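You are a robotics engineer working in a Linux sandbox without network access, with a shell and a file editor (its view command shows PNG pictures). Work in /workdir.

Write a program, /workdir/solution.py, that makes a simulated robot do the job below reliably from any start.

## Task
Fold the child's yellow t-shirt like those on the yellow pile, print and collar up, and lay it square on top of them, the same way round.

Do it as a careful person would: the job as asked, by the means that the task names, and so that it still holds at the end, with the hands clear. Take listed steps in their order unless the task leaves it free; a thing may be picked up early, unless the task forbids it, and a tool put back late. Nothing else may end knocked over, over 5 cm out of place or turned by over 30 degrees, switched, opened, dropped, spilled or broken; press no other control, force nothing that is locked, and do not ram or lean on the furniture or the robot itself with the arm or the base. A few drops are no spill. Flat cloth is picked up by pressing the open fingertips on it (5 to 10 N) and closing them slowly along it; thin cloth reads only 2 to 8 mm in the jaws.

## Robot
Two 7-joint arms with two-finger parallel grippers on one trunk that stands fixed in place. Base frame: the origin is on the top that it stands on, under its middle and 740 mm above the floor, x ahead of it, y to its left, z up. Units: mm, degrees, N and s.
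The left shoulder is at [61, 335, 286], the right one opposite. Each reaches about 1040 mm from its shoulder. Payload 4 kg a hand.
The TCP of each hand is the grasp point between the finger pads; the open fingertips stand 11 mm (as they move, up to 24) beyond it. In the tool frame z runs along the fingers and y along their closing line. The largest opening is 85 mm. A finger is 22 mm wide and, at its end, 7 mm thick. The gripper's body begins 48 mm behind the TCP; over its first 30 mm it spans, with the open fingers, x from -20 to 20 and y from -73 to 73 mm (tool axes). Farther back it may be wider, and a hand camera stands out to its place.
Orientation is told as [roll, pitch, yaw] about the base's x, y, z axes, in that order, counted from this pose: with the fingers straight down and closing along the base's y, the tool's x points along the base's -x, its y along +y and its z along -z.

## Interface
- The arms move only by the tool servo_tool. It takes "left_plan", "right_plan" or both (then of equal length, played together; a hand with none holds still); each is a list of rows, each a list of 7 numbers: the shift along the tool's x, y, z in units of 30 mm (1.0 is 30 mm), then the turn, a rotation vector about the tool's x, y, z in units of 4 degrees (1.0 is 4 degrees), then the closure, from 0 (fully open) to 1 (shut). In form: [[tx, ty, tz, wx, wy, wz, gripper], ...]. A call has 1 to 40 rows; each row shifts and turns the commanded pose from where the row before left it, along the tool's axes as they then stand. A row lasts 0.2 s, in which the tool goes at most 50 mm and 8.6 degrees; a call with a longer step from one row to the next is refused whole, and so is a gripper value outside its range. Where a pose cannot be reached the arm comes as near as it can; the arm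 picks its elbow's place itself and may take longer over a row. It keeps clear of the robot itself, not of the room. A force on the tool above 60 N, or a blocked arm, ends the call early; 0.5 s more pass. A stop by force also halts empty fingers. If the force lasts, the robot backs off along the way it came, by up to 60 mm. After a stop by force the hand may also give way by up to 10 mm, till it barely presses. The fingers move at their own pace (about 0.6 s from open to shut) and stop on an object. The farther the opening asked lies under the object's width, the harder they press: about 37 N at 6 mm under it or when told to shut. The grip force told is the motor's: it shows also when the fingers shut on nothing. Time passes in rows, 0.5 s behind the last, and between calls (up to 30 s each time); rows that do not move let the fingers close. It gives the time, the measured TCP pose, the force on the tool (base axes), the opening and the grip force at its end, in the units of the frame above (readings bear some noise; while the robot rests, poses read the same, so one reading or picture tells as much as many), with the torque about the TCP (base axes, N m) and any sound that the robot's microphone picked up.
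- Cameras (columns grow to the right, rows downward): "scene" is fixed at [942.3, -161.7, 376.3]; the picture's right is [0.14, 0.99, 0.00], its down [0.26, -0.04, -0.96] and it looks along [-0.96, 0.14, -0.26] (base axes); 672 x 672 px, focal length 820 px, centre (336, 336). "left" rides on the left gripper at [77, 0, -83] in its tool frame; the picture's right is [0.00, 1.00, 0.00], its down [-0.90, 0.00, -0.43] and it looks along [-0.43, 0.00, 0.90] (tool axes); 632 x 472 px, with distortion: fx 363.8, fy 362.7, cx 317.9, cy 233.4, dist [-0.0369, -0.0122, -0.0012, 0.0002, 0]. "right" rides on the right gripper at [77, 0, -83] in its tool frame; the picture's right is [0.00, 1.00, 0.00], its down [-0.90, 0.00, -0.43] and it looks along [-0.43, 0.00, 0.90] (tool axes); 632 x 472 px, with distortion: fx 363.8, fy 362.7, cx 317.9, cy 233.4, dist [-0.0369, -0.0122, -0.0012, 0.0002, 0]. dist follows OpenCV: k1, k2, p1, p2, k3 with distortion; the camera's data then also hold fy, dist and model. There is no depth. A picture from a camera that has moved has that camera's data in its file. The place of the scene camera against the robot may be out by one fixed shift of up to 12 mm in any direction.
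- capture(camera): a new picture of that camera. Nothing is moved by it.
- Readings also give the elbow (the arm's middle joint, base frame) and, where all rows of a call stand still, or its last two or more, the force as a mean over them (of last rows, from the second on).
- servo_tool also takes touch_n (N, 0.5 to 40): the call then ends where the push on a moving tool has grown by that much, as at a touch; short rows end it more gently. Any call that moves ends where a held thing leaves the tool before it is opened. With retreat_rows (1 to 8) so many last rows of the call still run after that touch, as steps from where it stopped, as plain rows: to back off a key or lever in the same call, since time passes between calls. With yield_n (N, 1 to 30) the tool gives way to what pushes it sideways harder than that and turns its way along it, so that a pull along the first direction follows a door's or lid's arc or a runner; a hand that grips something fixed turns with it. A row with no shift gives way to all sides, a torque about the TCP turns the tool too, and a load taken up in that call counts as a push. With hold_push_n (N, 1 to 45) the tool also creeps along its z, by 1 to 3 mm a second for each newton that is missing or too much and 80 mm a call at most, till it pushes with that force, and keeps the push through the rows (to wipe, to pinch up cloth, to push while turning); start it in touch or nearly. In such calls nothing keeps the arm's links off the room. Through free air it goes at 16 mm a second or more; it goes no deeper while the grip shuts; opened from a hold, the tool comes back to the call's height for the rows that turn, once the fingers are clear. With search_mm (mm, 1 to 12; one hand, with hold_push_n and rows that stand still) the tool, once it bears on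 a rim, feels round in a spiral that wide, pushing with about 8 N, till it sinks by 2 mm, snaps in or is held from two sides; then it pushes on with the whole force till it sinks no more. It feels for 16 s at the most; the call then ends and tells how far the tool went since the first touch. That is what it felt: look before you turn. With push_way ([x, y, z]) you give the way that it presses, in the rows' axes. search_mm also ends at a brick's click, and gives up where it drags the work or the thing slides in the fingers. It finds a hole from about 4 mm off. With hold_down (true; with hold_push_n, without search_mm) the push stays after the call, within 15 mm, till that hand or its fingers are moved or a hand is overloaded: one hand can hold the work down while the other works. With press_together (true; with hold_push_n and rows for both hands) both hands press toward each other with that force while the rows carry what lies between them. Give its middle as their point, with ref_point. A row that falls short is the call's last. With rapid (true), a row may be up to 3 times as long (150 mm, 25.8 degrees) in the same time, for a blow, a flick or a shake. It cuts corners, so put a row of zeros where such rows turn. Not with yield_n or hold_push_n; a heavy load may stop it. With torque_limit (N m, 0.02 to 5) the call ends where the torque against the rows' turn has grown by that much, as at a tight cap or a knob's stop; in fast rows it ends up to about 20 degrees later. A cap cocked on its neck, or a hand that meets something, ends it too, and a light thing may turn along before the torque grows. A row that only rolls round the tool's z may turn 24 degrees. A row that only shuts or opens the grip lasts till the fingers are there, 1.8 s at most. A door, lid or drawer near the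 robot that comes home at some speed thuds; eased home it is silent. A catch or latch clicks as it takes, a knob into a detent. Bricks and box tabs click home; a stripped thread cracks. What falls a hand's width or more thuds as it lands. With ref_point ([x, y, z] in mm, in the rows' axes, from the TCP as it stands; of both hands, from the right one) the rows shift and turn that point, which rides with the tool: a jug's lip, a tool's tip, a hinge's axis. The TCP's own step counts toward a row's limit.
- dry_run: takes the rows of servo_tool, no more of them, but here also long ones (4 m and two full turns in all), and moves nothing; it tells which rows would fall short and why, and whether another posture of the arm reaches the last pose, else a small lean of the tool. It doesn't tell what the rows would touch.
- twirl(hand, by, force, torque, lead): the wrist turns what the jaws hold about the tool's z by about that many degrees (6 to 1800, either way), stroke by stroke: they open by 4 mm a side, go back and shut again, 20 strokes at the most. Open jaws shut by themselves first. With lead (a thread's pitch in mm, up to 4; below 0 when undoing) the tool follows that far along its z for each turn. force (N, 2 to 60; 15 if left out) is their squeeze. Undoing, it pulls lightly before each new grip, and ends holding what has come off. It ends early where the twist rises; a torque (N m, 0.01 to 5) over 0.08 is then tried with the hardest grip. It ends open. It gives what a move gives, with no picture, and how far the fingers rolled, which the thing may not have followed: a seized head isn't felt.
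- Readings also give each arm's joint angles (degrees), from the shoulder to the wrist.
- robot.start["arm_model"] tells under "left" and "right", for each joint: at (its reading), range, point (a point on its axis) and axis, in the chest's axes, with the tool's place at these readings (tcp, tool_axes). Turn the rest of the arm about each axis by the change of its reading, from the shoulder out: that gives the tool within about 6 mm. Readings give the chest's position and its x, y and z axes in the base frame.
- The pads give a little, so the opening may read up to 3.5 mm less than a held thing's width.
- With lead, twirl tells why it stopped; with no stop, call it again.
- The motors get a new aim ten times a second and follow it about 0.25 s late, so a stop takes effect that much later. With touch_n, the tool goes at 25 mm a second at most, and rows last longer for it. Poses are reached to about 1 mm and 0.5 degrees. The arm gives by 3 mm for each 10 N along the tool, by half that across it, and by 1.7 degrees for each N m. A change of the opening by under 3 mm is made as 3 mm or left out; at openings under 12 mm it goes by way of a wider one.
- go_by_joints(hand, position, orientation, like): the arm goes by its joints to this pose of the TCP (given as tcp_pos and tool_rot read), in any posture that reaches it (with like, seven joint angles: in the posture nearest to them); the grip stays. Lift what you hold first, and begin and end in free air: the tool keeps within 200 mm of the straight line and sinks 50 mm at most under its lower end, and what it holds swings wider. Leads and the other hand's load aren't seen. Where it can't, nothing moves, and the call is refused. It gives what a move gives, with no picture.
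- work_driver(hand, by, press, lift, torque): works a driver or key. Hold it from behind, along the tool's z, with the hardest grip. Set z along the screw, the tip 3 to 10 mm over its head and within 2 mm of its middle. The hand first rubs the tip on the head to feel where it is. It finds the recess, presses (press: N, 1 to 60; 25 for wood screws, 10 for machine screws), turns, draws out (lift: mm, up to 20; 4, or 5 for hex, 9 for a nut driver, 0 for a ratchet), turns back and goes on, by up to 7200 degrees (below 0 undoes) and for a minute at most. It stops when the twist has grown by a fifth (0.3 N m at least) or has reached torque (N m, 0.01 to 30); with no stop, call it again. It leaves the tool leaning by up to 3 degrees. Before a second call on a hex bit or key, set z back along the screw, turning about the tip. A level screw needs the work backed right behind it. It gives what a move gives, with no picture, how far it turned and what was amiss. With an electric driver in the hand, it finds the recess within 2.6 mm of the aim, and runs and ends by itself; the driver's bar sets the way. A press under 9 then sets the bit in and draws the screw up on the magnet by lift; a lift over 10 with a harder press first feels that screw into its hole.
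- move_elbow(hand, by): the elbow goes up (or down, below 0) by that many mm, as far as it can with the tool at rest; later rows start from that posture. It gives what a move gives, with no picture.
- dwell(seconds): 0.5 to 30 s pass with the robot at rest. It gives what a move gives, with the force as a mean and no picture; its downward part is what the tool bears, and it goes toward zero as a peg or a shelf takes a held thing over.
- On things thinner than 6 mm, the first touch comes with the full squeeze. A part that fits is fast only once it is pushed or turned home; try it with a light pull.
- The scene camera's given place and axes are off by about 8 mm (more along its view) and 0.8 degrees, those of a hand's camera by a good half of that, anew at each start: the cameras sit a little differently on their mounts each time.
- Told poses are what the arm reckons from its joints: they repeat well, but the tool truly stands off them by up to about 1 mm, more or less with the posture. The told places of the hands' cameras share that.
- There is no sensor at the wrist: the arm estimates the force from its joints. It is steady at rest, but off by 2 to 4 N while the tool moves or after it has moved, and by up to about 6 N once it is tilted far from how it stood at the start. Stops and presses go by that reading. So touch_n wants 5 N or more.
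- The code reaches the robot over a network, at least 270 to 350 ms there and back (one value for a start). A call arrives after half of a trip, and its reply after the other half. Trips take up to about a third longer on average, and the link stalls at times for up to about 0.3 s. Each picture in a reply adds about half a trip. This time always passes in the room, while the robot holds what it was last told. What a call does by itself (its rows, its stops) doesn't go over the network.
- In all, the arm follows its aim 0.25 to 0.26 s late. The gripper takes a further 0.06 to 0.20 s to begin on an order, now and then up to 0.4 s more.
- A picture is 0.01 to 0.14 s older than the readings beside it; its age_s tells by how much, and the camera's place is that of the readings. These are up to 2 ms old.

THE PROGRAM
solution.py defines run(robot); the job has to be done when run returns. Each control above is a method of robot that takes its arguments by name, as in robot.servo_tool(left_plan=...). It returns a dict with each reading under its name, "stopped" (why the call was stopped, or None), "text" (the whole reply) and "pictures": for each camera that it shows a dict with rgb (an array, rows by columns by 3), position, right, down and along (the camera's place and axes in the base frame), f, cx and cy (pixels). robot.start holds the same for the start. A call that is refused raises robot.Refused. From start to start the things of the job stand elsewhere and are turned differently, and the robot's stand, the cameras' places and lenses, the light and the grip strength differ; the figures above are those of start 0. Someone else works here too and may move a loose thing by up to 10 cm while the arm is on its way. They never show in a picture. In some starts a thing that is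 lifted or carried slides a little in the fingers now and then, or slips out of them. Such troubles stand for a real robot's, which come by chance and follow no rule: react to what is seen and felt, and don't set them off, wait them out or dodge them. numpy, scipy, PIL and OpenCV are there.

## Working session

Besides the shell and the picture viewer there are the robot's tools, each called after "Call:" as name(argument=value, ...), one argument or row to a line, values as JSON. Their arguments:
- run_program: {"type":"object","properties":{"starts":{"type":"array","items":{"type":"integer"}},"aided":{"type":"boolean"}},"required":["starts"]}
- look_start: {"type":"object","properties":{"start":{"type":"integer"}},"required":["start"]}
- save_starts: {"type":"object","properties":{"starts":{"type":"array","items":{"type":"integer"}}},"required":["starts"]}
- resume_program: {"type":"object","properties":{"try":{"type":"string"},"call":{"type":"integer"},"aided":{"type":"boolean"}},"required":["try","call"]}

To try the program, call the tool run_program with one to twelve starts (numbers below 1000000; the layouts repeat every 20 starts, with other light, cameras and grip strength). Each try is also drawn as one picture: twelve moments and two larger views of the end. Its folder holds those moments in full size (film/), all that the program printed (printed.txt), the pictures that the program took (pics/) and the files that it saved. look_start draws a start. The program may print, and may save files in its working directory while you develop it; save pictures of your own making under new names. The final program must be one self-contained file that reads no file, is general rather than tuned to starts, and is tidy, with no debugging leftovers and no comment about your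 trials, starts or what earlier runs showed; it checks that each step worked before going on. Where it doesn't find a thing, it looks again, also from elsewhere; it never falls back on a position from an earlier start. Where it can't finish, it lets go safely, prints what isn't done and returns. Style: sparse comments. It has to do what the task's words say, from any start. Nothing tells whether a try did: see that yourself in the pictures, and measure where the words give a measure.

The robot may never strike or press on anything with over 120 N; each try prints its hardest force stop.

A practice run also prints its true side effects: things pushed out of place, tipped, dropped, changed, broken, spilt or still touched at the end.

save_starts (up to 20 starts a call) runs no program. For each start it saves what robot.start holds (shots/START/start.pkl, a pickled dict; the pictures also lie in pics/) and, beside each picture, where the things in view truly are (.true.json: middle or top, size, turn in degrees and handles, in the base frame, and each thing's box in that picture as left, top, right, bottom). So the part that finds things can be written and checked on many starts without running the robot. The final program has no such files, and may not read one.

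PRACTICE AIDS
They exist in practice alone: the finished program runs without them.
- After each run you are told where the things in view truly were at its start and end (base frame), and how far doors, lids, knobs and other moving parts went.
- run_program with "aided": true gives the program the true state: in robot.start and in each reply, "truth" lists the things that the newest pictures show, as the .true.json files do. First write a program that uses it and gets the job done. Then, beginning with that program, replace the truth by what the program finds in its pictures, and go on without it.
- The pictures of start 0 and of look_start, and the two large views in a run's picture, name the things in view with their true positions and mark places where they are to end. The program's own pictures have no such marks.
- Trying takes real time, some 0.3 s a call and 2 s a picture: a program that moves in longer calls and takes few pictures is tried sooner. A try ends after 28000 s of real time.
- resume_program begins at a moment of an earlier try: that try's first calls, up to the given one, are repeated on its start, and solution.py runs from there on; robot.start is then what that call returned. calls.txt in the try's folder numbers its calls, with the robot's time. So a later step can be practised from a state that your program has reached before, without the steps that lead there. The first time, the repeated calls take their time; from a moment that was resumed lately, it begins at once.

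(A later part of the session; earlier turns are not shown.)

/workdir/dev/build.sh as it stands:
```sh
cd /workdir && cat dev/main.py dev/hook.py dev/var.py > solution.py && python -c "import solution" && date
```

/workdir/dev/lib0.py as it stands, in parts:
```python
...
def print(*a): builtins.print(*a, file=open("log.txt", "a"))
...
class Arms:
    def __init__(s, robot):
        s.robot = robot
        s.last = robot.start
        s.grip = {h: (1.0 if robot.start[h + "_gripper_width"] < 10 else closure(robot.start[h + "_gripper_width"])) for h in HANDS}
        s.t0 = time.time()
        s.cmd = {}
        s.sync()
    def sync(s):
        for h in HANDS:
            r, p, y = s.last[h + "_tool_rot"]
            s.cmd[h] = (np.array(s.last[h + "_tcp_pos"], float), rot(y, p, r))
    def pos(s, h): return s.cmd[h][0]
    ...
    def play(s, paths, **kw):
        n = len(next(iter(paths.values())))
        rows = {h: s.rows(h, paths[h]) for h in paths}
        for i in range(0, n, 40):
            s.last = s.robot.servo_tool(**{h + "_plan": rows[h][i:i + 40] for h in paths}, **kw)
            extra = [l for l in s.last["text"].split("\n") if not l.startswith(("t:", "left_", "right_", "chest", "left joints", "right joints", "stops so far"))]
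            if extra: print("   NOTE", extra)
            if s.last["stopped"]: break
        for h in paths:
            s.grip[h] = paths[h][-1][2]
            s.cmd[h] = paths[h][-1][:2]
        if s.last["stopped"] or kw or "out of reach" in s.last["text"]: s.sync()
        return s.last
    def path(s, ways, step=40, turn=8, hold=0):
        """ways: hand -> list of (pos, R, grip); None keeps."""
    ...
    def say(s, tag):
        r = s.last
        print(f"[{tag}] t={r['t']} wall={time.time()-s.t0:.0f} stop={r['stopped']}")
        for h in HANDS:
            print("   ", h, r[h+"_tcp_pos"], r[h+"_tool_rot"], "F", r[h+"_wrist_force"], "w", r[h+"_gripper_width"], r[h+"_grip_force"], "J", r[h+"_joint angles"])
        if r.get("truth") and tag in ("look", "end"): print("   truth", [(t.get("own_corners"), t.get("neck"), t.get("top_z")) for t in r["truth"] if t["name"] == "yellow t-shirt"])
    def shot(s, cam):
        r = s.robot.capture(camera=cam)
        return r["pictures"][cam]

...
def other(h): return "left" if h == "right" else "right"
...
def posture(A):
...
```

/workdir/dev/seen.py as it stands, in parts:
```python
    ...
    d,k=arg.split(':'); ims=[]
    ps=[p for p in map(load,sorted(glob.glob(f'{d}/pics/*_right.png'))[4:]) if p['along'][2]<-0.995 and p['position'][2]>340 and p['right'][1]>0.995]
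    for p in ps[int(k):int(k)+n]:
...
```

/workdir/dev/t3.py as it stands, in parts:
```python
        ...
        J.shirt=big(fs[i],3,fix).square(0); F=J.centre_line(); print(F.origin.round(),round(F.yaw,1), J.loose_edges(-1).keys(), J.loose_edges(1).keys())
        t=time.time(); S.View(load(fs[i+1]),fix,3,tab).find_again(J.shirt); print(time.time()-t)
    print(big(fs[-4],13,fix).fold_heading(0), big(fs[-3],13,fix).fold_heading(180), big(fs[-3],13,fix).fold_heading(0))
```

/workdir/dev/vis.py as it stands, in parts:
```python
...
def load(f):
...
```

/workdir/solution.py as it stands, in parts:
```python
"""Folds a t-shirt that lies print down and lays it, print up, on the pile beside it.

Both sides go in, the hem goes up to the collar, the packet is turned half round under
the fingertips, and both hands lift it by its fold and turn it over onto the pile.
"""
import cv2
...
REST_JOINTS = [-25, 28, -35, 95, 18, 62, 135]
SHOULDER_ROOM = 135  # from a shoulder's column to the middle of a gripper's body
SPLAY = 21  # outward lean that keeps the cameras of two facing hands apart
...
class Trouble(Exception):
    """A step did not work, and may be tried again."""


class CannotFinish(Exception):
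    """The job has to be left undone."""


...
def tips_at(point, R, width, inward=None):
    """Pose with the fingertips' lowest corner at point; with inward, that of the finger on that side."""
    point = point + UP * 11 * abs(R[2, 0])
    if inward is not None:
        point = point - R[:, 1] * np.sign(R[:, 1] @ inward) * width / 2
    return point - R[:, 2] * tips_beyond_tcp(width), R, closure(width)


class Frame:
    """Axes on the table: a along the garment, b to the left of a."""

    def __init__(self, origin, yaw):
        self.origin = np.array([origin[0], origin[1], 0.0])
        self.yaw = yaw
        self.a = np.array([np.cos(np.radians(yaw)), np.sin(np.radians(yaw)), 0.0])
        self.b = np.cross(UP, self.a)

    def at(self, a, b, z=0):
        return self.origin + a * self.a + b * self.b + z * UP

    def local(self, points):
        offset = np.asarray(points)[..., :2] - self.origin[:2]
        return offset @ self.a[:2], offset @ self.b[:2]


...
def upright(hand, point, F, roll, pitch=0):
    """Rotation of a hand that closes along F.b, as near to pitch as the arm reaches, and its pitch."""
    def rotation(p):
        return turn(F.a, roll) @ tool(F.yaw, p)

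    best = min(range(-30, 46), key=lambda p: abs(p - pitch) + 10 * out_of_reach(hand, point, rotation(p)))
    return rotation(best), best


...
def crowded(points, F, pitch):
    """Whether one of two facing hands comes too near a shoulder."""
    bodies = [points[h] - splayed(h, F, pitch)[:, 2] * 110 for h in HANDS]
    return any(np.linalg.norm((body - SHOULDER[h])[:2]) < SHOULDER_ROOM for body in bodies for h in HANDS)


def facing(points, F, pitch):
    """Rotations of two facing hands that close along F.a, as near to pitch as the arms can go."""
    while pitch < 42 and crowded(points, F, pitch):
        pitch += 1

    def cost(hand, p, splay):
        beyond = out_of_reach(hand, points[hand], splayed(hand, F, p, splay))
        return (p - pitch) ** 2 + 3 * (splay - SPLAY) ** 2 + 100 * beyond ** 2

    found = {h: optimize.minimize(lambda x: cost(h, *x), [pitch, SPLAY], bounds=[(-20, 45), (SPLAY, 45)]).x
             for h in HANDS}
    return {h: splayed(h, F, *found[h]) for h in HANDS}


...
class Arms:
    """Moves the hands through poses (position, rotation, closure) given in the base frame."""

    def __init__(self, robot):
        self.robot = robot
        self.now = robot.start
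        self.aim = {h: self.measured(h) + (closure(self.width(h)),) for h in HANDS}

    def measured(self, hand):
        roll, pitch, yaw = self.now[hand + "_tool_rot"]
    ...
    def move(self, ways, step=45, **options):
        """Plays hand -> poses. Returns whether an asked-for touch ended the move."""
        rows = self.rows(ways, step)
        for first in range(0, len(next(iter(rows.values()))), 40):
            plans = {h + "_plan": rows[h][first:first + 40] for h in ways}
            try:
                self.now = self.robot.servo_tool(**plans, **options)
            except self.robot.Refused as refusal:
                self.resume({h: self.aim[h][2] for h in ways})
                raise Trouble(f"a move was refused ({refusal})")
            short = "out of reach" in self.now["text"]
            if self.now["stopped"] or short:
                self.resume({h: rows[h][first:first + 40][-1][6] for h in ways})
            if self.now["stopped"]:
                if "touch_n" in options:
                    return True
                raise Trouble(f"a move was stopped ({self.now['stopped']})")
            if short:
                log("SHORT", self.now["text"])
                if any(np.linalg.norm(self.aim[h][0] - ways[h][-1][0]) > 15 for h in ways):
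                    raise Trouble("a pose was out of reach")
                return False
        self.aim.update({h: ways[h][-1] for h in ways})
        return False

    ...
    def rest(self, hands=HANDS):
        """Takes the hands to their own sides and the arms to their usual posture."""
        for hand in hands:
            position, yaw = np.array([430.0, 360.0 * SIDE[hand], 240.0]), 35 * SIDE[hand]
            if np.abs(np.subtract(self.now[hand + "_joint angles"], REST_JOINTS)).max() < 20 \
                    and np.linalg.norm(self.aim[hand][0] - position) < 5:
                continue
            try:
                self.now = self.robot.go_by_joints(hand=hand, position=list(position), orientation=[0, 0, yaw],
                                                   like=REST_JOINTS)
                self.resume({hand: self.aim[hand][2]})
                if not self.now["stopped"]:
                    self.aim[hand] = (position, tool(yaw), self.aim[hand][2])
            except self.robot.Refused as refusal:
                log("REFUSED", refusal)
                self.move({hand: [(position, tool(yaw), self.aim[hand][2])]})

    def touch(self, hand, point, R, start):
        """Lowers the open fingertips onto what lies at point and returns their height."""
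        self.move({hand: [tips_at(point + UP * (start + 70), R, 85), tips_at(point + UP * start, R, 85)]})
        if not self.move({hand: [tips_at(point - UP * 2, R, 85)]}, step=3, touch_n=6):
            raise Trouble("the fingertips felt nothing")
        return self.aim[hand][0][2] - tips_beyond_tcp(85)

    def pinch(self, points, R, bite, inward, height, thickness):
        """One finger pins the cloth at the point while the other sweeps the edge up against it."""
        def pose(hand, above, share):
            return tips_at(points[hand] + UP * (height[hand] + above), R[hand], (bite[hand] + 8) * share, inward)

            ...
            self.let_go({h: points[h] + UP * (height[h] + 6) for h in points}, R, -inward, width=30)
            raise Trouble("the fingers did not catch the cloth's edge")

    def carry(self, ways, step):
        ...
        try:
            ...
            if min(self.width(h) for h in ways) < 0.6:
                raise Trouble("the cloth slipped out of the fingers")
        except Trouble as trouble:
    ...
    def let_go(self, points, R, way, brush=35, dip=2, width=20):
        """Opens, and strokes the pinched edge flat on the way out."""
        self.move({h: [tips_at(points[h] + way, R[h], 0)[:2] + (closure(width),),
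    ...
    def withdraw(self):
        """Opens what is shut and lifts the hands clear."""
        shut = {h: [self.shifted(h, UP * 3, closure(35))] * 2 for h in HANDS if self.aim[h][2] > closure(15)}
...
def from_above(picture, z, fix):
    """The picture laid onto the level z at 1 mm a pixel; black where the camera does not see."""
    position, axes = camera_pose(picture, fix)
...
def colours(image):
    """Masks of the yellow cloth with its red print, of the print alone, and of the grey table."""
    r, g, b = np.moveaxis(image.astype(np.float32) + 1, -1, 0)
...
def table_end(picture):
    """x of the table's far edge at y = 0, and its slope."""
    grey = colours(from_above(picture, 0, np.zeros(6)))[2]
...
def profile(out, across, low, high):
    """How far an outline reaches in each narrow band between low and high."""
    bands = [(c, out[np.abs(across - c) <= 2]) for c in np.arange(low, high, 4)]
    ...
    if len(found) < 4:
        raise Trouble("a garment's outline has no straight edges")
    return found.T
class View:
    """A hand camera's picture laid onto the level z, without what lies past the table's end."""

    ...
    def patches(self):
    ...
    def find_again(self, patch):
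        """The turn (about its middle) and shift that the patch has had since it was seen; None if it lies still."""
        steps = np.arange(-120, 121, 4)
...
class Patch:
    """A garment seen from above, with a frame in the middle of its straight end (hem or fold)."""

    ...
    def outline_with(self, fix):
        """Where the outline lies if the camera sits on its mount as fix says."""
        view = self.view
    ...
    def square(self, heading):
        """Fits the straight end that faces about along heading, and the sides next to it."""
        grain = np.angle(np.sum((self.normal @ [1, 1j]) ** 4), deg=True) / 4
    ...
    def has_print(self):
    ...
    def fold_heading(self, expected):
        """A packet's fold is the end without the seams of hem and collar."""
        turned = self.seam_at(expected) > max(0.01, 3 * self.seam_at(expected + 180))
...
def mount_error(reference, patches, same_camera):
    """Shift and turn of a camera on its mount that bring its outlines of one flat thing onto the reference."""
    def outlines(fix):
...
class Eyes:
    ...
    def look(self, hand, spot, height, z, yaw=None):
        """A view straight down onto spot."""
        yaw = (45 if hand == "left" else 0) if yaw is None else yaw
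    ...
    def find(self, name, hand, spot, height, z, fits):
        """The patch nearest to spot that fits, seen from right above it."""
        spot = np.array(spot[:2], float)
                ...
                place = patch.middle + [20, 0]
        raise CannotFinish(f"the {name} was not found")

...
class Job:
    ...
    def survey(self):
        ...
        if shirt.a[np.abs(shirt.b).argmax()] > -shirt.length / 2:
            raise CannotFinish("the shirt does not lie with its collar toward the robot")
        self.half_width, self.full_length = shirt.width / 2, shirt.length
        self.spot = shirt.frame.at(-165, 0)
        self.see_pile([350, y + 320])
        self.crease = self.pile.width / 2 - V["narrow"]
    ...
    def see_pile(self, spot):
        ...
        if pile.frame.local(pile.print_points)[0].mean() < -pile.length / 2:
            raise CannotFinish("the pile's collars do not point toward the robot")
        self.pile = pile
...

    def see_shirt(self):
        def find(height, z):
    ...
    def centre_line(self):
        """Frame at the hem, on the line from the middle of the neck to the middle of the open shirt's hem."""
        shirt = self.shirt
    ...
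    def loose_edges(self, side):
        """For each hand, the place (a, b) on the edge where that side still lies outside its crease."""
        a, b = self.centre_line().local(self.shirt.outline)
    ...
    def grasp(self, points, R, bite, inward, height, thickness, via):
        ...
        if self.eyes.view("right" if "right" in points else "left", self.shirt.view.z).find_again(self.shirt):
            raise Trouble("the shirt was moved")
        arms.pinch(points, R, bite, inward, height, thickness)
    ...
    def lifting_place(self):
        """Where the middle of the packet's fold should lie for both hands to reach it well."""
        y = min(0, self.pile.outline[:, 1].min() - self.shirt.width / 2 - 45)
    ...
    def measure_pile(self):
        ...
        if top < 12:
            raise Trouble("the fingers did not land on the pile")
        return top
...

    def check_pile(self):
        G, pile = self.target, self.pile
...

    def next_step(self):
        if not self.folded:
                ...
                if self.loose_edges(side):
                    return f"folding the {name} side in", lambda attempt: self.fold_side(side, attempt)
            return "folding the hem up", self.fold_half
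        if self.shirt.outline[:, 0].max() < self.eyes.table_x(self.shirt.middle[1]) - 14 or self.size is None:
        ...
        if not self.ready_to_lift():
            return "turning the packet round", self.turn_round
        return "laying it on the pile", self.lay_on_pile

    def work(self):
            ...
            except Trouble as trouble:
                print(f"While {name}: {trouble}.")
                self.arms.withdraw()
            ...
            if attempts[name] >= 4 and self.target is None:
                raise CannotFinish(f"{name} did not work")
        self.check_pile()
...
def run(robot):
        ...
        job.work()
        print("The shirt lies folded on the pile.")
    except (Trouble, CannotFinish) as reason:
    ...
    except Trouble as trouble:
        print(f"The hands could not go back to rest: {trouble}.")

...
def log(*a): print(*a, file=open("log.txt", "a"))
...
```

View /workdir/v/a.jpg

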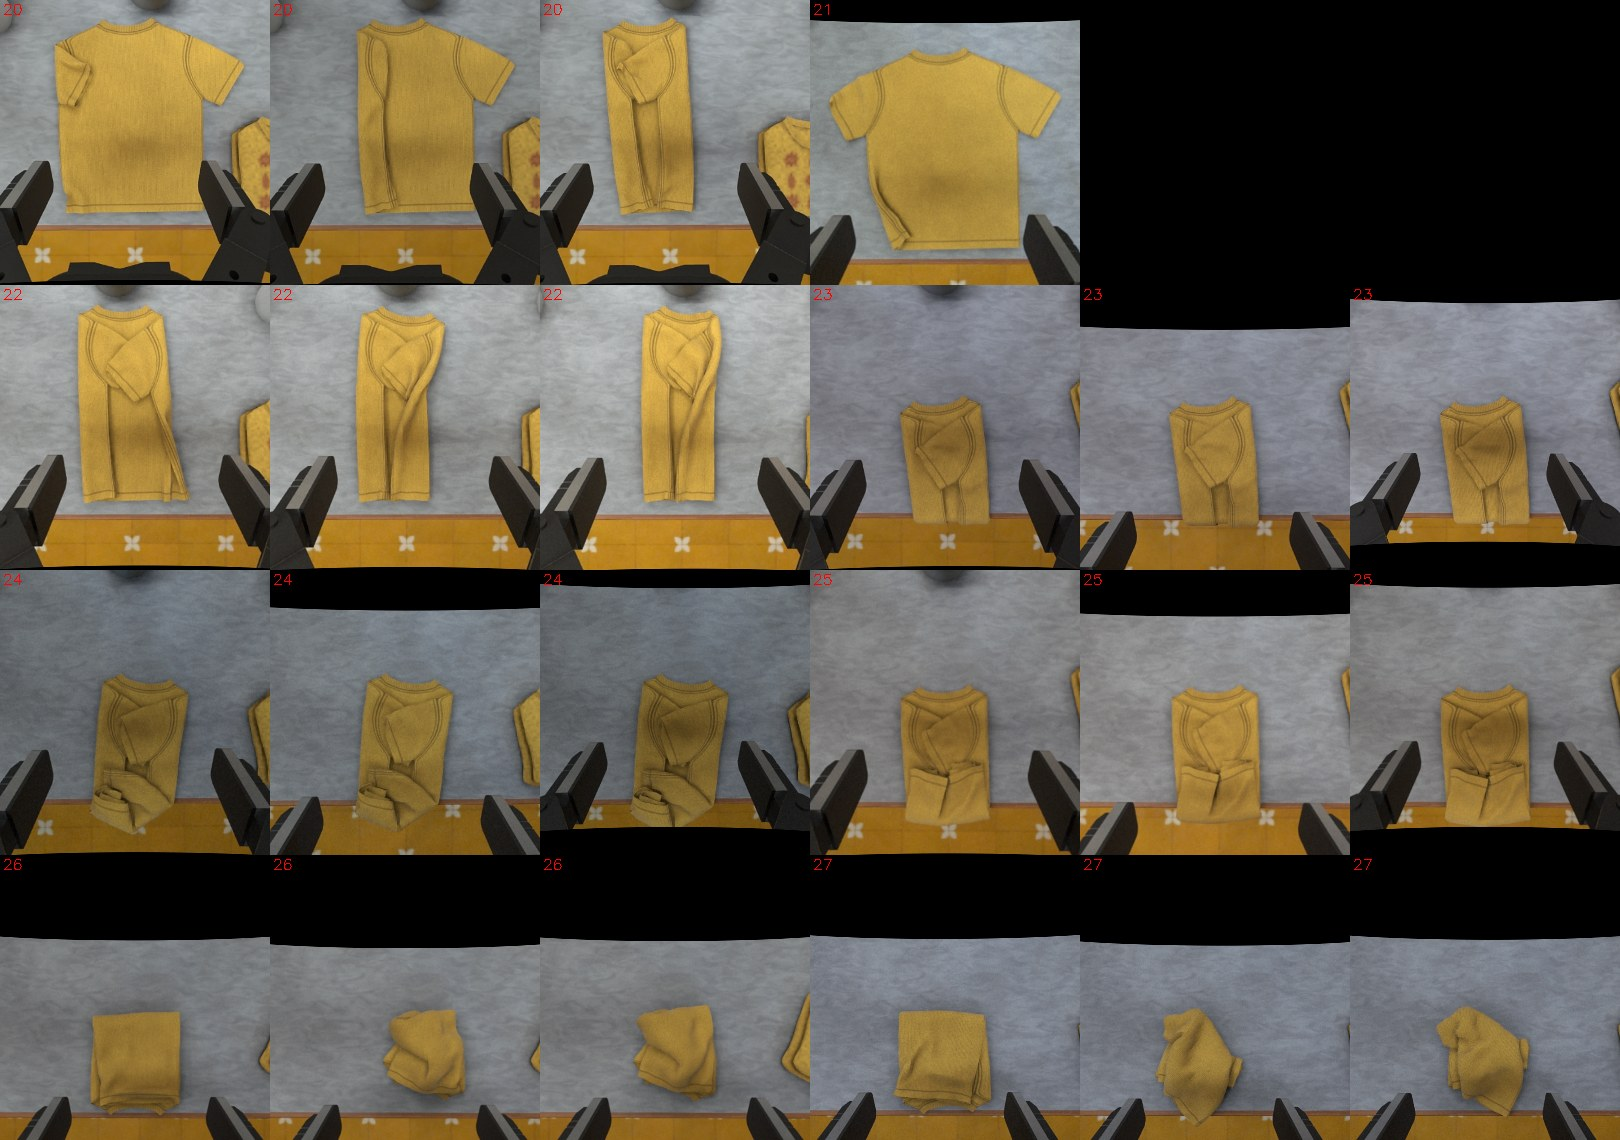

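View /workdir/v/b.jpg

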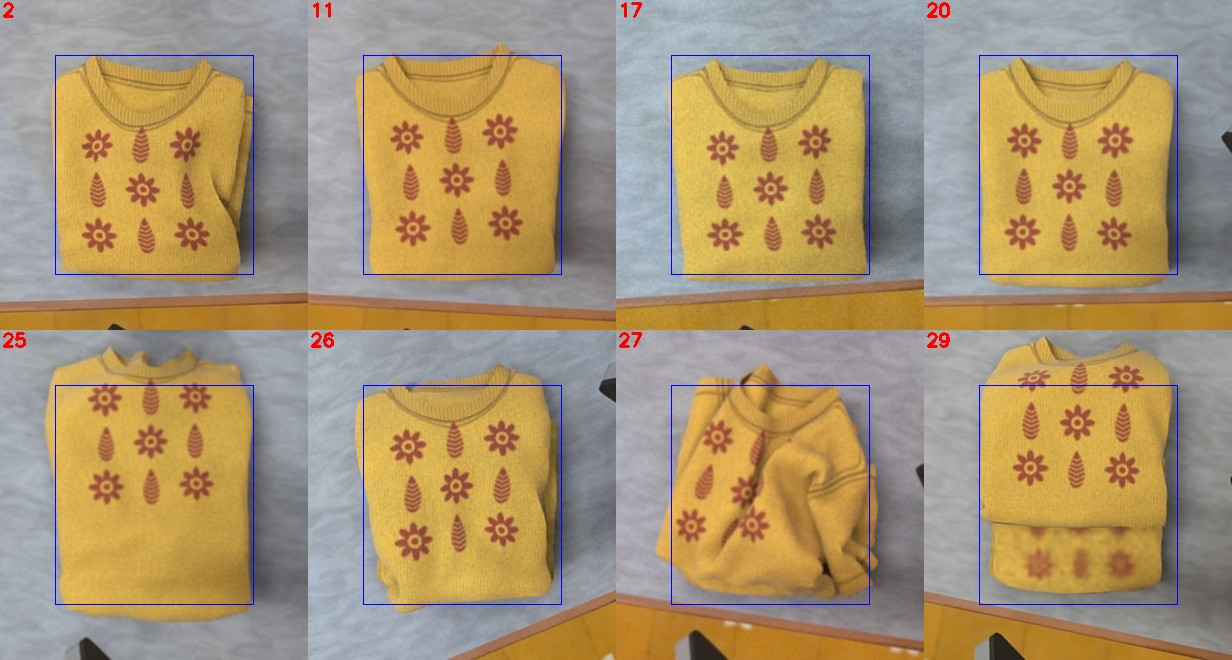

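```bash
cd /workdir && cat > dev/t5.py <<'E'
import sys,glob,time; sys.path.insert(0,'/workdir'); sys.path.insert(0,'/workdir/dev')
import solution as S, numpy as np, cv2
from vis import load
from multiprocessing import Pool
S.log=lambda *a:None
def one(d):
    fs=sorted(glob.glob(f'{d}/pics/*_right.png')); tab=S.table_end(load(fs[1]))
    q=max(S.View(load(fs[1]),np.zeros(6),3,tab).patches(),key=lambda p:p.area)
    o=f"{d.split('/')[-1]:14} table {tab[0]:.0f} gap {(tab[0]+tab[1]*q.outline[:,1]-q.outline[:,0]).min():.0f} "
    L=open(d+'/log.txt').read().splitlines()
    o+=str([' '.join(l.split()[-3:]) for l in L if l.startswith('SHIRT')][2:5])
    ls=sorted(glob.glob(f'{d}/pics/*_left.png'))
    for f,z in ((ls[2],30),(ls[-1],48)):
        c=[p for p in S.View(load(f),np.zeros(6),z,tab).patches() if p.has_print()]
        if not c: continue
        p=max(c,key=lambda p:p.area)
        if z==30: p.square(0); G=S.Frame(p.frame.at(-p.length/2,0),p.frame.yaw)
        a,b=G.local(p.print_points); A,B=G.local(p.outline)
        best=min(range(-20,21),key=lambda t:np.ptp(np.percentile(S.Frame([0,0],G.yaw+t).local(p.print_points)[1],[1,99]))+np.ptp(np.percentile(S.Frame([0,0],G.yaw+t).local(p.print_points)[0],[1,99])))
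        o+=f" | n{len(a)} a{np.percentile(a,[1,99]).round()} b{np.percentile(b,[1,99]).round()} t{best} fill {p.area/np.ptp(A)/np.ptp(B):.2f}"
    return o
with Pool(4) as P: print('\n'.join(P.map(one,sorted(glob.glob('/workdir/runs/011_*')+glob.glob('/workdir/runs/013_*')+glob.glob('/workdir/runs/014_*')))))
E
python dev/t5.py; python dev/sheet.py v/a.jpg 3 520 $(for s in 11 17 20; do ls runs/014_start$s/pics/*_right.png | tail -1; done)
```

```text
011_start1000  table 495 gap 34 ['395 172 0.96', '195 177 0.94', '165 177 0.99'] | n2830 a[-23.  79.] b[-51.  50.] t1 fill 0.91 | n3784 a[-41.  73.] b[-46.  67.] t-5 fill 0.86
011_start1001  table 539 gap 20 ['397 174 0.97', '198 173 0.93', '192 173 0.96'] | n2923 a[-30.  80.] b[-45.  56.] t-3 fill 0.79 | n2395 a[-26.  77.] b[-46.  53.] t-5 fill 0.84
011_start1002  table 485 gap 31 ['397 178 0.96', '195 175 0.94', '164 176 0.99'] | n2679 a[-23.  78.] b[-48.  52.] t2 fill 0.91 | n3497 a[-40.  72.] b[-49.  62.] t-5 fill 0.87
011_start1003  table 492 gap 32 ['396 170 0.97', '197 177 0.94', '169 175 0.99'] | n3002 a[-27.  78.] b[-48.  57.] t2 fill 0.92 | n3753 a[-36.  78.] b[-56.  57.] t-1 fill 0.89
011_start1004  table 501 gap 32 ['397 170 0.97', '195 172 0.95', '164 172 0.99'] | n2965 a[-23.  79.] b[-50.  52.] t1 fill 0.91 | n3696 a[-29.  83.] b[-56.  53.] t2 fill 0.90
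011_start1005  table 491 gap 31 ['397 175 0.96', '198 175 0.95', '168 175 1.0'] | n2900 a[-27.  77.] b[-49.  54.] t1 fill 0.92 | n3630 a[-37.  74.] b[-71.  43.] t4 fill 0.85
011_start1006  table 547 gap 9 ['398 179 0.96', '197 177 0.95', '202 178 0.92'] | n3245 a[-23.  80.] b[-46.  57.] t1 fill 0.91 | n3618 a[-31.  79.] b[-54.  55.] t1 fill 0.50
011_start1007  table 541 gap -0 ['388 175 0.97', '191 173 0.97', '189 174 0.97'] | n3142 a[-22.  81.] b[-49.  54.] t1 fill 0.91 | n3684 a[-35.  76.] b[-53.  57.] t-1 fill 0.90
011_start1008  table 539 gap 31 ['396 175 0.98', '197 176 0.94', '194 176 0.95'] | n2636 a[-21.  82.] b[-53.  49.] t1 fill 0.91 | n3652 a[-40.  73.] b[-63.  49.] t-2 fill 0.90
011_start1009  table 493 gap 32 ['397 176 0.97', '195 178 0.95', '165 177 0.99'] | n3157 a[-23.  80.] b[-49.  53.] t1 fill 0.92 | n3689 a[-32.  78.] b[-62.  48.] t2 fill 0.89
011_start1010  table 503 gap 32 ['397 172 0.98', '202 171 0.95', '168 171 0.99'] | n2871 a[-26.  76.] b[-48.  53.] t2 fill 0.91 | n2167 a[-24.  71.] b[-46.  50.] t1 fill 0.91
011_start1018  table 546 gap 31 ['396 174 0.97', '193 177 0.96', '191 178 0.96'] | n2751 a[-21.  81.] b[-51.  52.] t1 fill 0.90 | n3669 a[-26.  87.] b[-70.  45.] t5 fill 0.86
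013_start0     table 485 gap 31 ['397 166 0.96', '193 166 0.95', '165 168 0.98'] | n2685 a[-23.  79.] b[-50.  50.] t0 fill 0.91 | n3683 a[-38.  72.] b[-62.  49.] t3 fill 0.88
013_start1     table 546 gap 20 ['396 165 0.98', '198 167 0.95', '197 167 0.95'] | n2640 a[-28.  76.] b[-43.  55.] t-1 fill 0.80 | n3657 a[-44.  68.] b[-51.  60.] t-3 fill 0.87
013_start10    table 494 gap 32 ['397 170 0.98', '201 174 0.94', '171 173 0.99'] | n3235 a[-27.  79.] b[-50.  55.] t1 fill 0.91 | n3982 a[-58.  58.] b[-53.  61.] t0 fill 0.91
013_start11    table 490 gap 30 ['396 160 1.01', '195 170 0.94', '175 163 0.97'] | n2927 a[-24.  80.] b[-51.  51.] t1 fill 0.91 | n2657 a[-23.  76.] b[-48.  50.] t1 fill 0.91
013_start12    table 544 gap 63 ['395 161 1.0', '200 167 0.95', '196 167 0.97'] | n2992 a[-24.  78.] b[-44.  57.] t1 fill 0.89 | n3546 a[-48.  63.] b[-53.  55.] t1 fill 0.91
013_start13    table 541 gap 32 ['394 165 1.0', '198 171 0.95', '193 172 0.96'] | n3064 a[-23.  81.] b[-48.  55.] t1 fill 0.91 | n3730 a[-48.  66.] b[-54.  58.] t-3 fill 0.89
013_start14    table 543 gap 32 ['397 166 0.98', '193 170 0.95', '191 169 0.96'] | n2891 a[-21.  78.] b[-49.  50.] t1 fill 0.91 | n3497 a[-37.  72.] b[-50.  58.] t-3 fill 0.86
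013_start15    table 499 gap 31 ['397 166 0.99', '196 169 0.95', '166 170 0.99'] | n2824 a[-24.  80.] b[-53.  49.] t1 fill 0.91 | n3738 a[-36.  75.] b[-55.  56.] t0 fill 0.89
013_start16    table 542 gap 31 ['396 167 0.98', '193 169 0.95', '191 169 0.96'] | n2952 a[-23.  81.] b[-50.  52.] t1 fill 0.91 | n3739 a[-47.  67.] b[-48.  66.] t-5 fill 0.86
013_start19    table 492 gap 28 ['395 165 0.97', '197 170 0.93', '169 170 0.98'] | n2939 a[-24.  79.] b[-51.  51.] t1 fill 0.91 | n3749 a[-42.  73.] b[-52.  63.] t-5 fill 0.87
013_start2     table 493 gap 31 ['397 177 0.97', '193 172 0.96', '181 162 0.96'] | n2896 a[-23.  80.] b[-49.  54.] t2 fill 0.91 | n2852 a[-49.  58.] b[-12.  85.] t-3 fill 0.85
013_start4     table 496 gap 30 ['396 156 1.01', '196 165 0.95', '164 166 1.0'] | n2706 a[-23.  77.] b[-49.  50.] t2 fill 0.91 | n3299 a[-31.  77.] b[-55.  51.] t-1 fill 0.91
014_start11    table 490 gap 30 ['397 162 1.0', '198 170 0.95', '164 169 1.0'] | n2926 a[-24.  79.] b[-51.  51.] t1 fill 0.91 | n3653 a[-44.  69.] b[-63.  49.] t4 fill 0.86
014_start17    table 495 gap 30 ['397 163 0.99', '199 167 0.94', '167 167 0.99'] | n2903 a[-23.  79.] b[-49.  53.] t1 fill 0.91 | n3445 a[-33.  75.] b[-58.  52.] t3 fill 0.89
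014_start2     table 492 gap 30 ['397 161 1.0', '191 169 0.95', '160 169 0.99'] | n2922 a[-23.  80.] b[-49.  54.] t1 fill 0.91 | n3322 a[-33.  76.] b[-63.  47.] t4 fill 0.88
014_start20    table 483 gap 30 ['398 236 1.03', '397 165 0.98', '199 169 0.95'] | n2743 a[-23.  78.] b[-50.  50.] t1 fill 0.91 | n3603 a[-44.  67.] b[-60.  48.] t0 fill 0.92
014_start21    table 551 gap 20 [] | n2710 a[-30.  81.] b[-46.  55.] t-5 fill 0.76 | n2549 a[-26.  79.] b[-47.  53.] t-6 fill 0.82
014_start22    table 489 gap 28 ['402 195 0.94', '394 147 1.0', '395 147 1.0'] | n2866 a[-23.  79.] b[-49.  52.] t2 fill 0.92
014_start23    table 489 gap 32 ['396 156 1.0', '226 158 0.95', '186 261 0.82'] | n2981 a[-27.  76.] b[-47.  55.] t2 fill 0.92 | n2698 a[-23.  74.] b[-46.  51.] t1 fill 0.91
014_start24    table 489 gap 30 ['398 165 0.99', '240 166 0.95', '284 163 0.94'] | n2963 a[-24.  79.] b[-49.  53.] t1 fill 0.92 | n3000 a[-96.  38.] b[-108.   13.] t20 fill 0.71
014_start25    table 497 gap 32 ['395 163 1.0', '231 167 0.96', '244 166 0.97'] | n2863 a[-27.  76.] b[-48.  54.] t2 fill 0.92 | n3282 a[-103.    3.] b[-56.  50.] t2 fill 0.89
014_start26    table 548 gap 10 ['395 165 0.99', '199 169 0.95', '198 171 0.94'] | n3253 a[-24.  81.] b[-46.  58.] t1 fill 0.91 | n3758 a[-63.  55.] b[-64.  45.] t3 fill 0.83
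014_start27    table 542 gap 0 ['387 166 0.99', '200 175 0.94', '194 176 0.96'] | n3042 a[-22.  79.] b[-48.  53.] t2 fill 0.91 | n2155 a[-64.  41.] b[-81.  -4.] t0 fill 0.78
014_start29    table 492 gap 31 ['395 166 0.99', '198 170 0.95', '166 170 0.99'] | n2982 a[-23.  79.] b[-49.  53.] t1 fill 0.92 | n4198 a[-114.   74.] b[-53.  54.] t-1 fill 0.88
```

View /workdir/v/a.jpg

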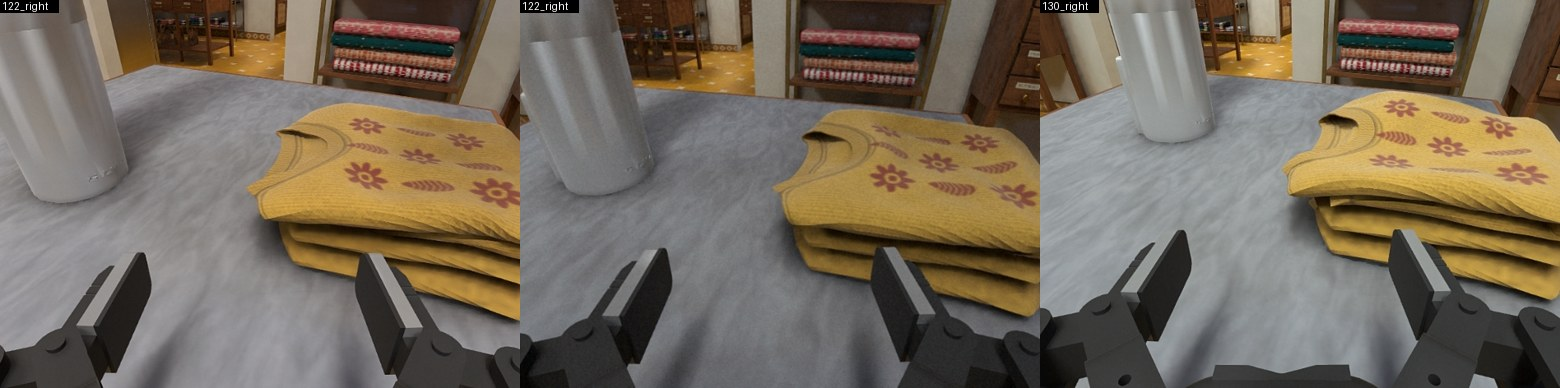

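```bash
cd /workdir && cp dev/main.py dev/main_v2b.py && cat > dev/main.py <<'E'
"""Folds a t-shirt that lies print down and lays it, print up, on the pile beside it.

Both sides go in, the hem goes up to the collar, the packet is turned half round under
the fingertips, and both hands lift it by its fold and turn it over onto the pile.
"""
from functools import partial

import cv2
import numpy as np
from scipy import ndimage, optimize, spatial, stats
from scipy.spatial.transform import Rotation

HANDS = ("left", "right")
SIDE = {"left": 1, "right": -1}
UP = np.array([0.0, 0.0, 1.0])
DOWN = np.diag([-1.0, 1.0, -1.0])

SHOULDER = {h: np.array([61.0, 335.0 * SIDE[h], 286.0]) for h in HANDS}
SHOULDER_ROOM = 135  # from a shoulder's column to the middle of a gripper's body
WRIST_BEHIND_TIPS = 334
WRIST_REACH = (274, 695)
REST_JOINTS = [-25, 28, -35, 95, 18, 62, 135]
SPLAY = 21  # outward lean that keeps the cameras of two facing hands apart
HALF_SPAN = 67  # the least that facing hands keep from their middle

SIDE_BITE, HEM_BITE, FOLD_BITE = 25, 20, 30  # cloth taken into the fingers
TAPER = 8  # the creases close in toward the hem, so that it stays hidden under the chest
DRAG = 45  # how far the collar is drawn in on the pile

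GRID_ORIGIN = np.array([0, -520])
GRID = np.moveaxis(np.mgrid[:680, :1180], 0, -1) + GRID_ORIGIN.astype(float)
NO_FIX = np.zeros(6)


class Trouble(Exception):
    """A step did not work, and may be tried again."""


class CannotFinish(Exception):
    """The job has to be left undone."""


# ---------------------------------------------------------------- geometry

def turn(axis, degrees):
    return Rotation.from_rotvec(np.asarray(axis) / np.linalg.norm(axis) * degrees, degrees=True).as_matrix()


def tool(yaw=0, pitch=0, roll=0):
    return Rotation.from_euler("xyz", [roll, pitch, yaw], degrees=True).as_matrix() @ DOWN


def closure(width):
    return float(np.clip(1 - width / 85, 0, 1))


def tips_beyond_tcp(width):
    return np.sqrt(57.15 ** 2 - (width / 2 - 6) ** 2) - 32.97


def tips_at(point, R, width, inward=None):
    """Pose with the fingertips' lowest corner at point; with inward, that of the finger on that side."""
    point = point + UP * 11 * abs(R[2, 0])
    if inward is not None:
        point = point - R[:, 1] * np.sign(R[:, 1] @ inward) * width / 2
    return point - R[:, 2] * tips_beyond_tcp(width), R, closure(width)


class Frame:
    """Axes on the table: a along the garment, b to the left of a."""

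    def __init__(self, origin, yaw):
        self.origin = np.array([origin[0], origin[1], 0.0])
        self.yaw = yaw
        self.a = np.array([np.cos(np.radians(yaw)), np.sin(np.radians(yaw)), 0.0])
        self.b = np.cross(UP, self.a)

    def at(self, a, b, z=0):
        return self.origin + a * self.a + b * self.b + z * UP

    def local(self, points):
        offset = np.asarray(points)[..., :2] - self.origin[:2]
        return offset @ self.a[:2], offset @ self.b[:2]

    def ahead(self, a):
        return Frame(self.at(a, 0), self.yaw)

    def toward(self, other, share):
        return Frame(self.origin + (other.origin - self.origin) * share, self.yaw + (other.yaw - self.yaw) * share)


def out_of_reach(hand, point, R):
    distance = np.linalg.norm(point - R[:, 2] * WRIST_BEHIND_TIPS - SHOULDER[hand])
    return max(0, WRIST_REACH[0] - distance, distance - WRIST_REACH[1])


def upright(hand, point, F, roll=0, pitch=0):
    """Rotation of a hand that closes along F.b, as near to pitch as the arm reaches, and its pitch."""
    def rotation(p):
        return turn(F.a, roll) @ tool(F.yaw, p)

    best = min(range(-30, 46), key=lambda p: abs(p - pitch) + 10 * out_of_reach(hand, point, rotation(p)))
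    return rotation(best), best


def splayed(hand, F, pitch, splay=SPLAY):
    return turn(F.b, pitch) @ turn(F.a, -SIDE[hand] * splay) @ tool(F.yaw + SIDE[hand] * 90)


def crowded(points, F, pitch):
    """Whether one of two facing hands comes too near a shoulder."""
    bodies = [points[h] - splayed(h, F, pitch)[:, 2] * 110 for h in HANDS]
    return any(np.linalg.norm((body - SHOULDER[h])[:2]) < SHOULDER_ROOM for body in bodies for h in HANDS)


def facing(points, F, pitch):
    """Rotations of two facing hands that close along F.a, as near to pitch as the arms can go."""
    while pitch < 42 and crowded(points, F, pitch):
        pitch += 1

    def cost(angles, hand):
        beyond = out_of_reach(hand, points[hand], splayed(hand, F, *angles))
        return (angles[0] - pitch) ** 2 + 3 * (angles[1] - SPLAY) ** 2 + 100 * beyond ** 2

    found = {h: optimize.minimize(cost, [pitch, SPLAY], args=(h,), bounds=[(-20, 45), (SPLAY, 45)]).x for h in HANDS}
    return {h: splayed(h, F, *found[h]) for h in HANDS}


def pair(F, span, z=0):
    return {h: F.at(0, SIDE[h] * span, z) for h in HANDS}


def holding(F, span, z, pitch):
    """Fingertip points and rotations of two hands that hold an edge across F."""
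    points = pair(F, span, z)
    return points, facing(points, F, pitch)


# ---------------------------------------------------------------- arms

class Arms:
    """Moves the hands through poses (position, rotation, closure) given in the base frame."""

    def __init__(self, robot):
        self.robot = robot
        self.now = robot.start
        self.aim = {h: self.measured(h) + (closure(self.width(h)),) for h in HANDS}

    def measured(self, hand):
        roll, pitch, yaw = self.now[hand + "_tool_rot"]
        return np.array(self.now[hand + "_tcp_pos"], float), tool(yaw, pitch, roll)

    def width(self, hand):
        return self.now[hand + "_gripper_width"]

    def shifted(self, hand, by, grip=None):
        position, R, closed = self.aim[hand]
        return position + by, R, closed if grip is None else grip

    def resume(self, grips):
        for hand, grip in grips.items():
            self.aim[hand] = self.measured(hand) + (grip,)

    def rows(self, ways, step):
        rows, at = {h: [] for h in ways}, dict(self.aim)
        for goals in zip(*ways.values()):
            goals = dict(zip(ways, goals))
            shift = {h: goals[h][0] - at[h][0] for h in ways}
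            spin = {h: Rotation.from_matrix(at[h][1].T @ goals[h][1]).as_rotvec(degrees=True) for h in ways}
            count = int(max(max(np.linalg.norm(shift[h]) / step, np.linalg.norm(spin[h]) / 8.3) for h in ways)) + 1
            for h in ways:
                for i in range(count):
                    R = at[h][1] @ Rotation.from_rotvec(spin[h] * i / count, degrees=True).as_matrix()
                    grip = at[h][2] + (goals[h][2] - at[h][2]) * (i + 1) / count
                    rows[h].append([*(R.T @ shift[h] / count / 30), *(spin[h] / count / 4), min(max(grip, 0), 1)])
            at.update(goals)
        return rows

    def move(self, ways, step=45, **options):
        """Plays hand -> poses. Returns whether an asked-for touch ended the move."""
        rows = self.rows(ways, step)
        for first in range(0, len(next(iter(rows.values()))), 40):
            plans = {h + "_plan": rows[h][first:first + 40] for h in ways}
            try:
                self.now = self.robot.servo_tool(**plans, **options)
            except self.robot.Refused as refusal:
                self.resume({h: self.aim[h][2] for h in ways})
                raise Trouble(f"a move was refused ({refusal})") from None
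            short = "out of reach" in self.now["text"]
            if self.now["stopped"] or short:
                self.resume({h: plans[h + "_plan"][-1][6] for h in ways})
            if self.now["stopped"]:
                if "touch_n" in options:
                    return True
                raise Trouble(f"a move was stopped ({self.now['stopped']})")
            if short:
                if any(np.linalg.norm(self.aim[h][0] - ways[h][-1][0]) > 15 for h in ways):
                    raise Trouble("a pose was out of reach")
                return False
        self.aim.update({h: ways[h][-1] for h in ways})
        return False

    def rest(self, hands=HANDS):
        """Takes the hands to their own sides and the arms to their usual posture."""
        blocked = [hand for hand in hands if not self.go_to_rest(hand)]
        for hand in blocked:
            if not self.go_to_rest(hand):
                self.move({hand: [self.rest_pose(hand)]})

    def rest_pose(self, hand):
        return np.array([430.0, 360.0 * SIDE[hand], 240.0]), tool(35 * SIDE[hand]), self.aim[hand][2]

    def go_to_rest(self, hand):
        pose = self.rest_pose(hand)
        usual = np.abs(np.subtract(self.now[hand + "_joint angles"], REST_JOINTS)).max() < 20
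        if usual and np.linalg.norm(self.aim[hand][0] - pose[0]) < 5:
            return True
        try:
            self.now = self.robot.go_by_joints(hand=hand, position=pose[0].tolist(),
                                               orientation=[0, 0, 35 * SIDE[hand]], like=REST_JOINTS)
        except self.robot.Refused:
            return False
        self.aim[hand] = self.measured(hand) + pose[2:] if self.now["stopped"] else pose
        return not self.now["stopped"]

    def touch(self, hand, point, R, start):
        """Lowers the open fingertips onto what lies at point and returns their height."""
        self.move({hand: [tips_at(point + UP * (start + 70), R, 85), tips_at(point + UP * start, R, 85)]})
        if not self.move({hand: [tips_at(point - UP * 5, R, 85)]}, step=3, touch_n=6):
            raise Trouble("the fingertips felt nothing")
        return self.aim[hand][0][2] - tips_at(point, R, 85)[0][2]

    def pinch(self, points, R, bite, inward, height, thickness):
        """One finger pins the cloth at the point while the other sweeps the edge up against it."""
        def pose(hand, above, share):
            return tips_at(points[hand] + UP * (height[hand] + above), R[hand], (bite + 8) * share, inward)

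        self.move({h: [pose(h, 10, 1)] for h in points})
        self.move({h: [pose(h, 0, 1)] for h in points}, step=6)
        self.move({h: [pose(h, 0, max(0, 1 - i / 5.5))[:2] + pose(h, 0, (6 - i) / 5)[2:] for i in range(1, 7)]
                   for h in points})
        if min(self.width(h) for h in points) < thickness:
            self.let_go({h: points[h] + UP * (height[h] + 6) for h in points}, R, -inward, width=30)
            raise Trouble("the fingers did not catch the cloth's edge")

    def carry(self, path, step, no_return=1.0):
        """Takes the cloth through (points, rotations). If a hand loses it before the share no_return
        of the path, what is still held is taken back; later on the path is finished."""
        hands = list(path[0][0])
        ways = {h: [self.aim[h]] + [tips_at(points[h], R[h], 0) for points, R in path] for h in hands}
        try:
            self.move({h: ways[h][1:] for h in hands}, step)
            if min(self.width(h) for h in hands) < 0.6:
                raise Trouble("the cloth slipped out of the fingers")
        except Trouble:
            at = sum(np.linalg.norm([pose[0] - self.aim[h][0] for pose in ways[h]], axis=1) for h in hands).argmin()
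            if at <= no_return * len(path):
                self.move({h: ways[h][at::-1] for h in hands}, step)
                raise
            self.move({h: ways[h][min(at + 1, len(path)):] for h in hands}, step)

    def let_go(self, points, R, way, brush=35, dip=2, width=20):
        """Opens, and strokes the pinched edge flat on the way out."""
        self.move({h: [tips_at(points[h] + way, R[h], 0)[:2] + (closure(width),),
                       tips_at(points[h] + way * 5, R[h], width),
                       tips_at(points[h] + way * (5 + brush) / 2 - UP * dip, R[h], width),
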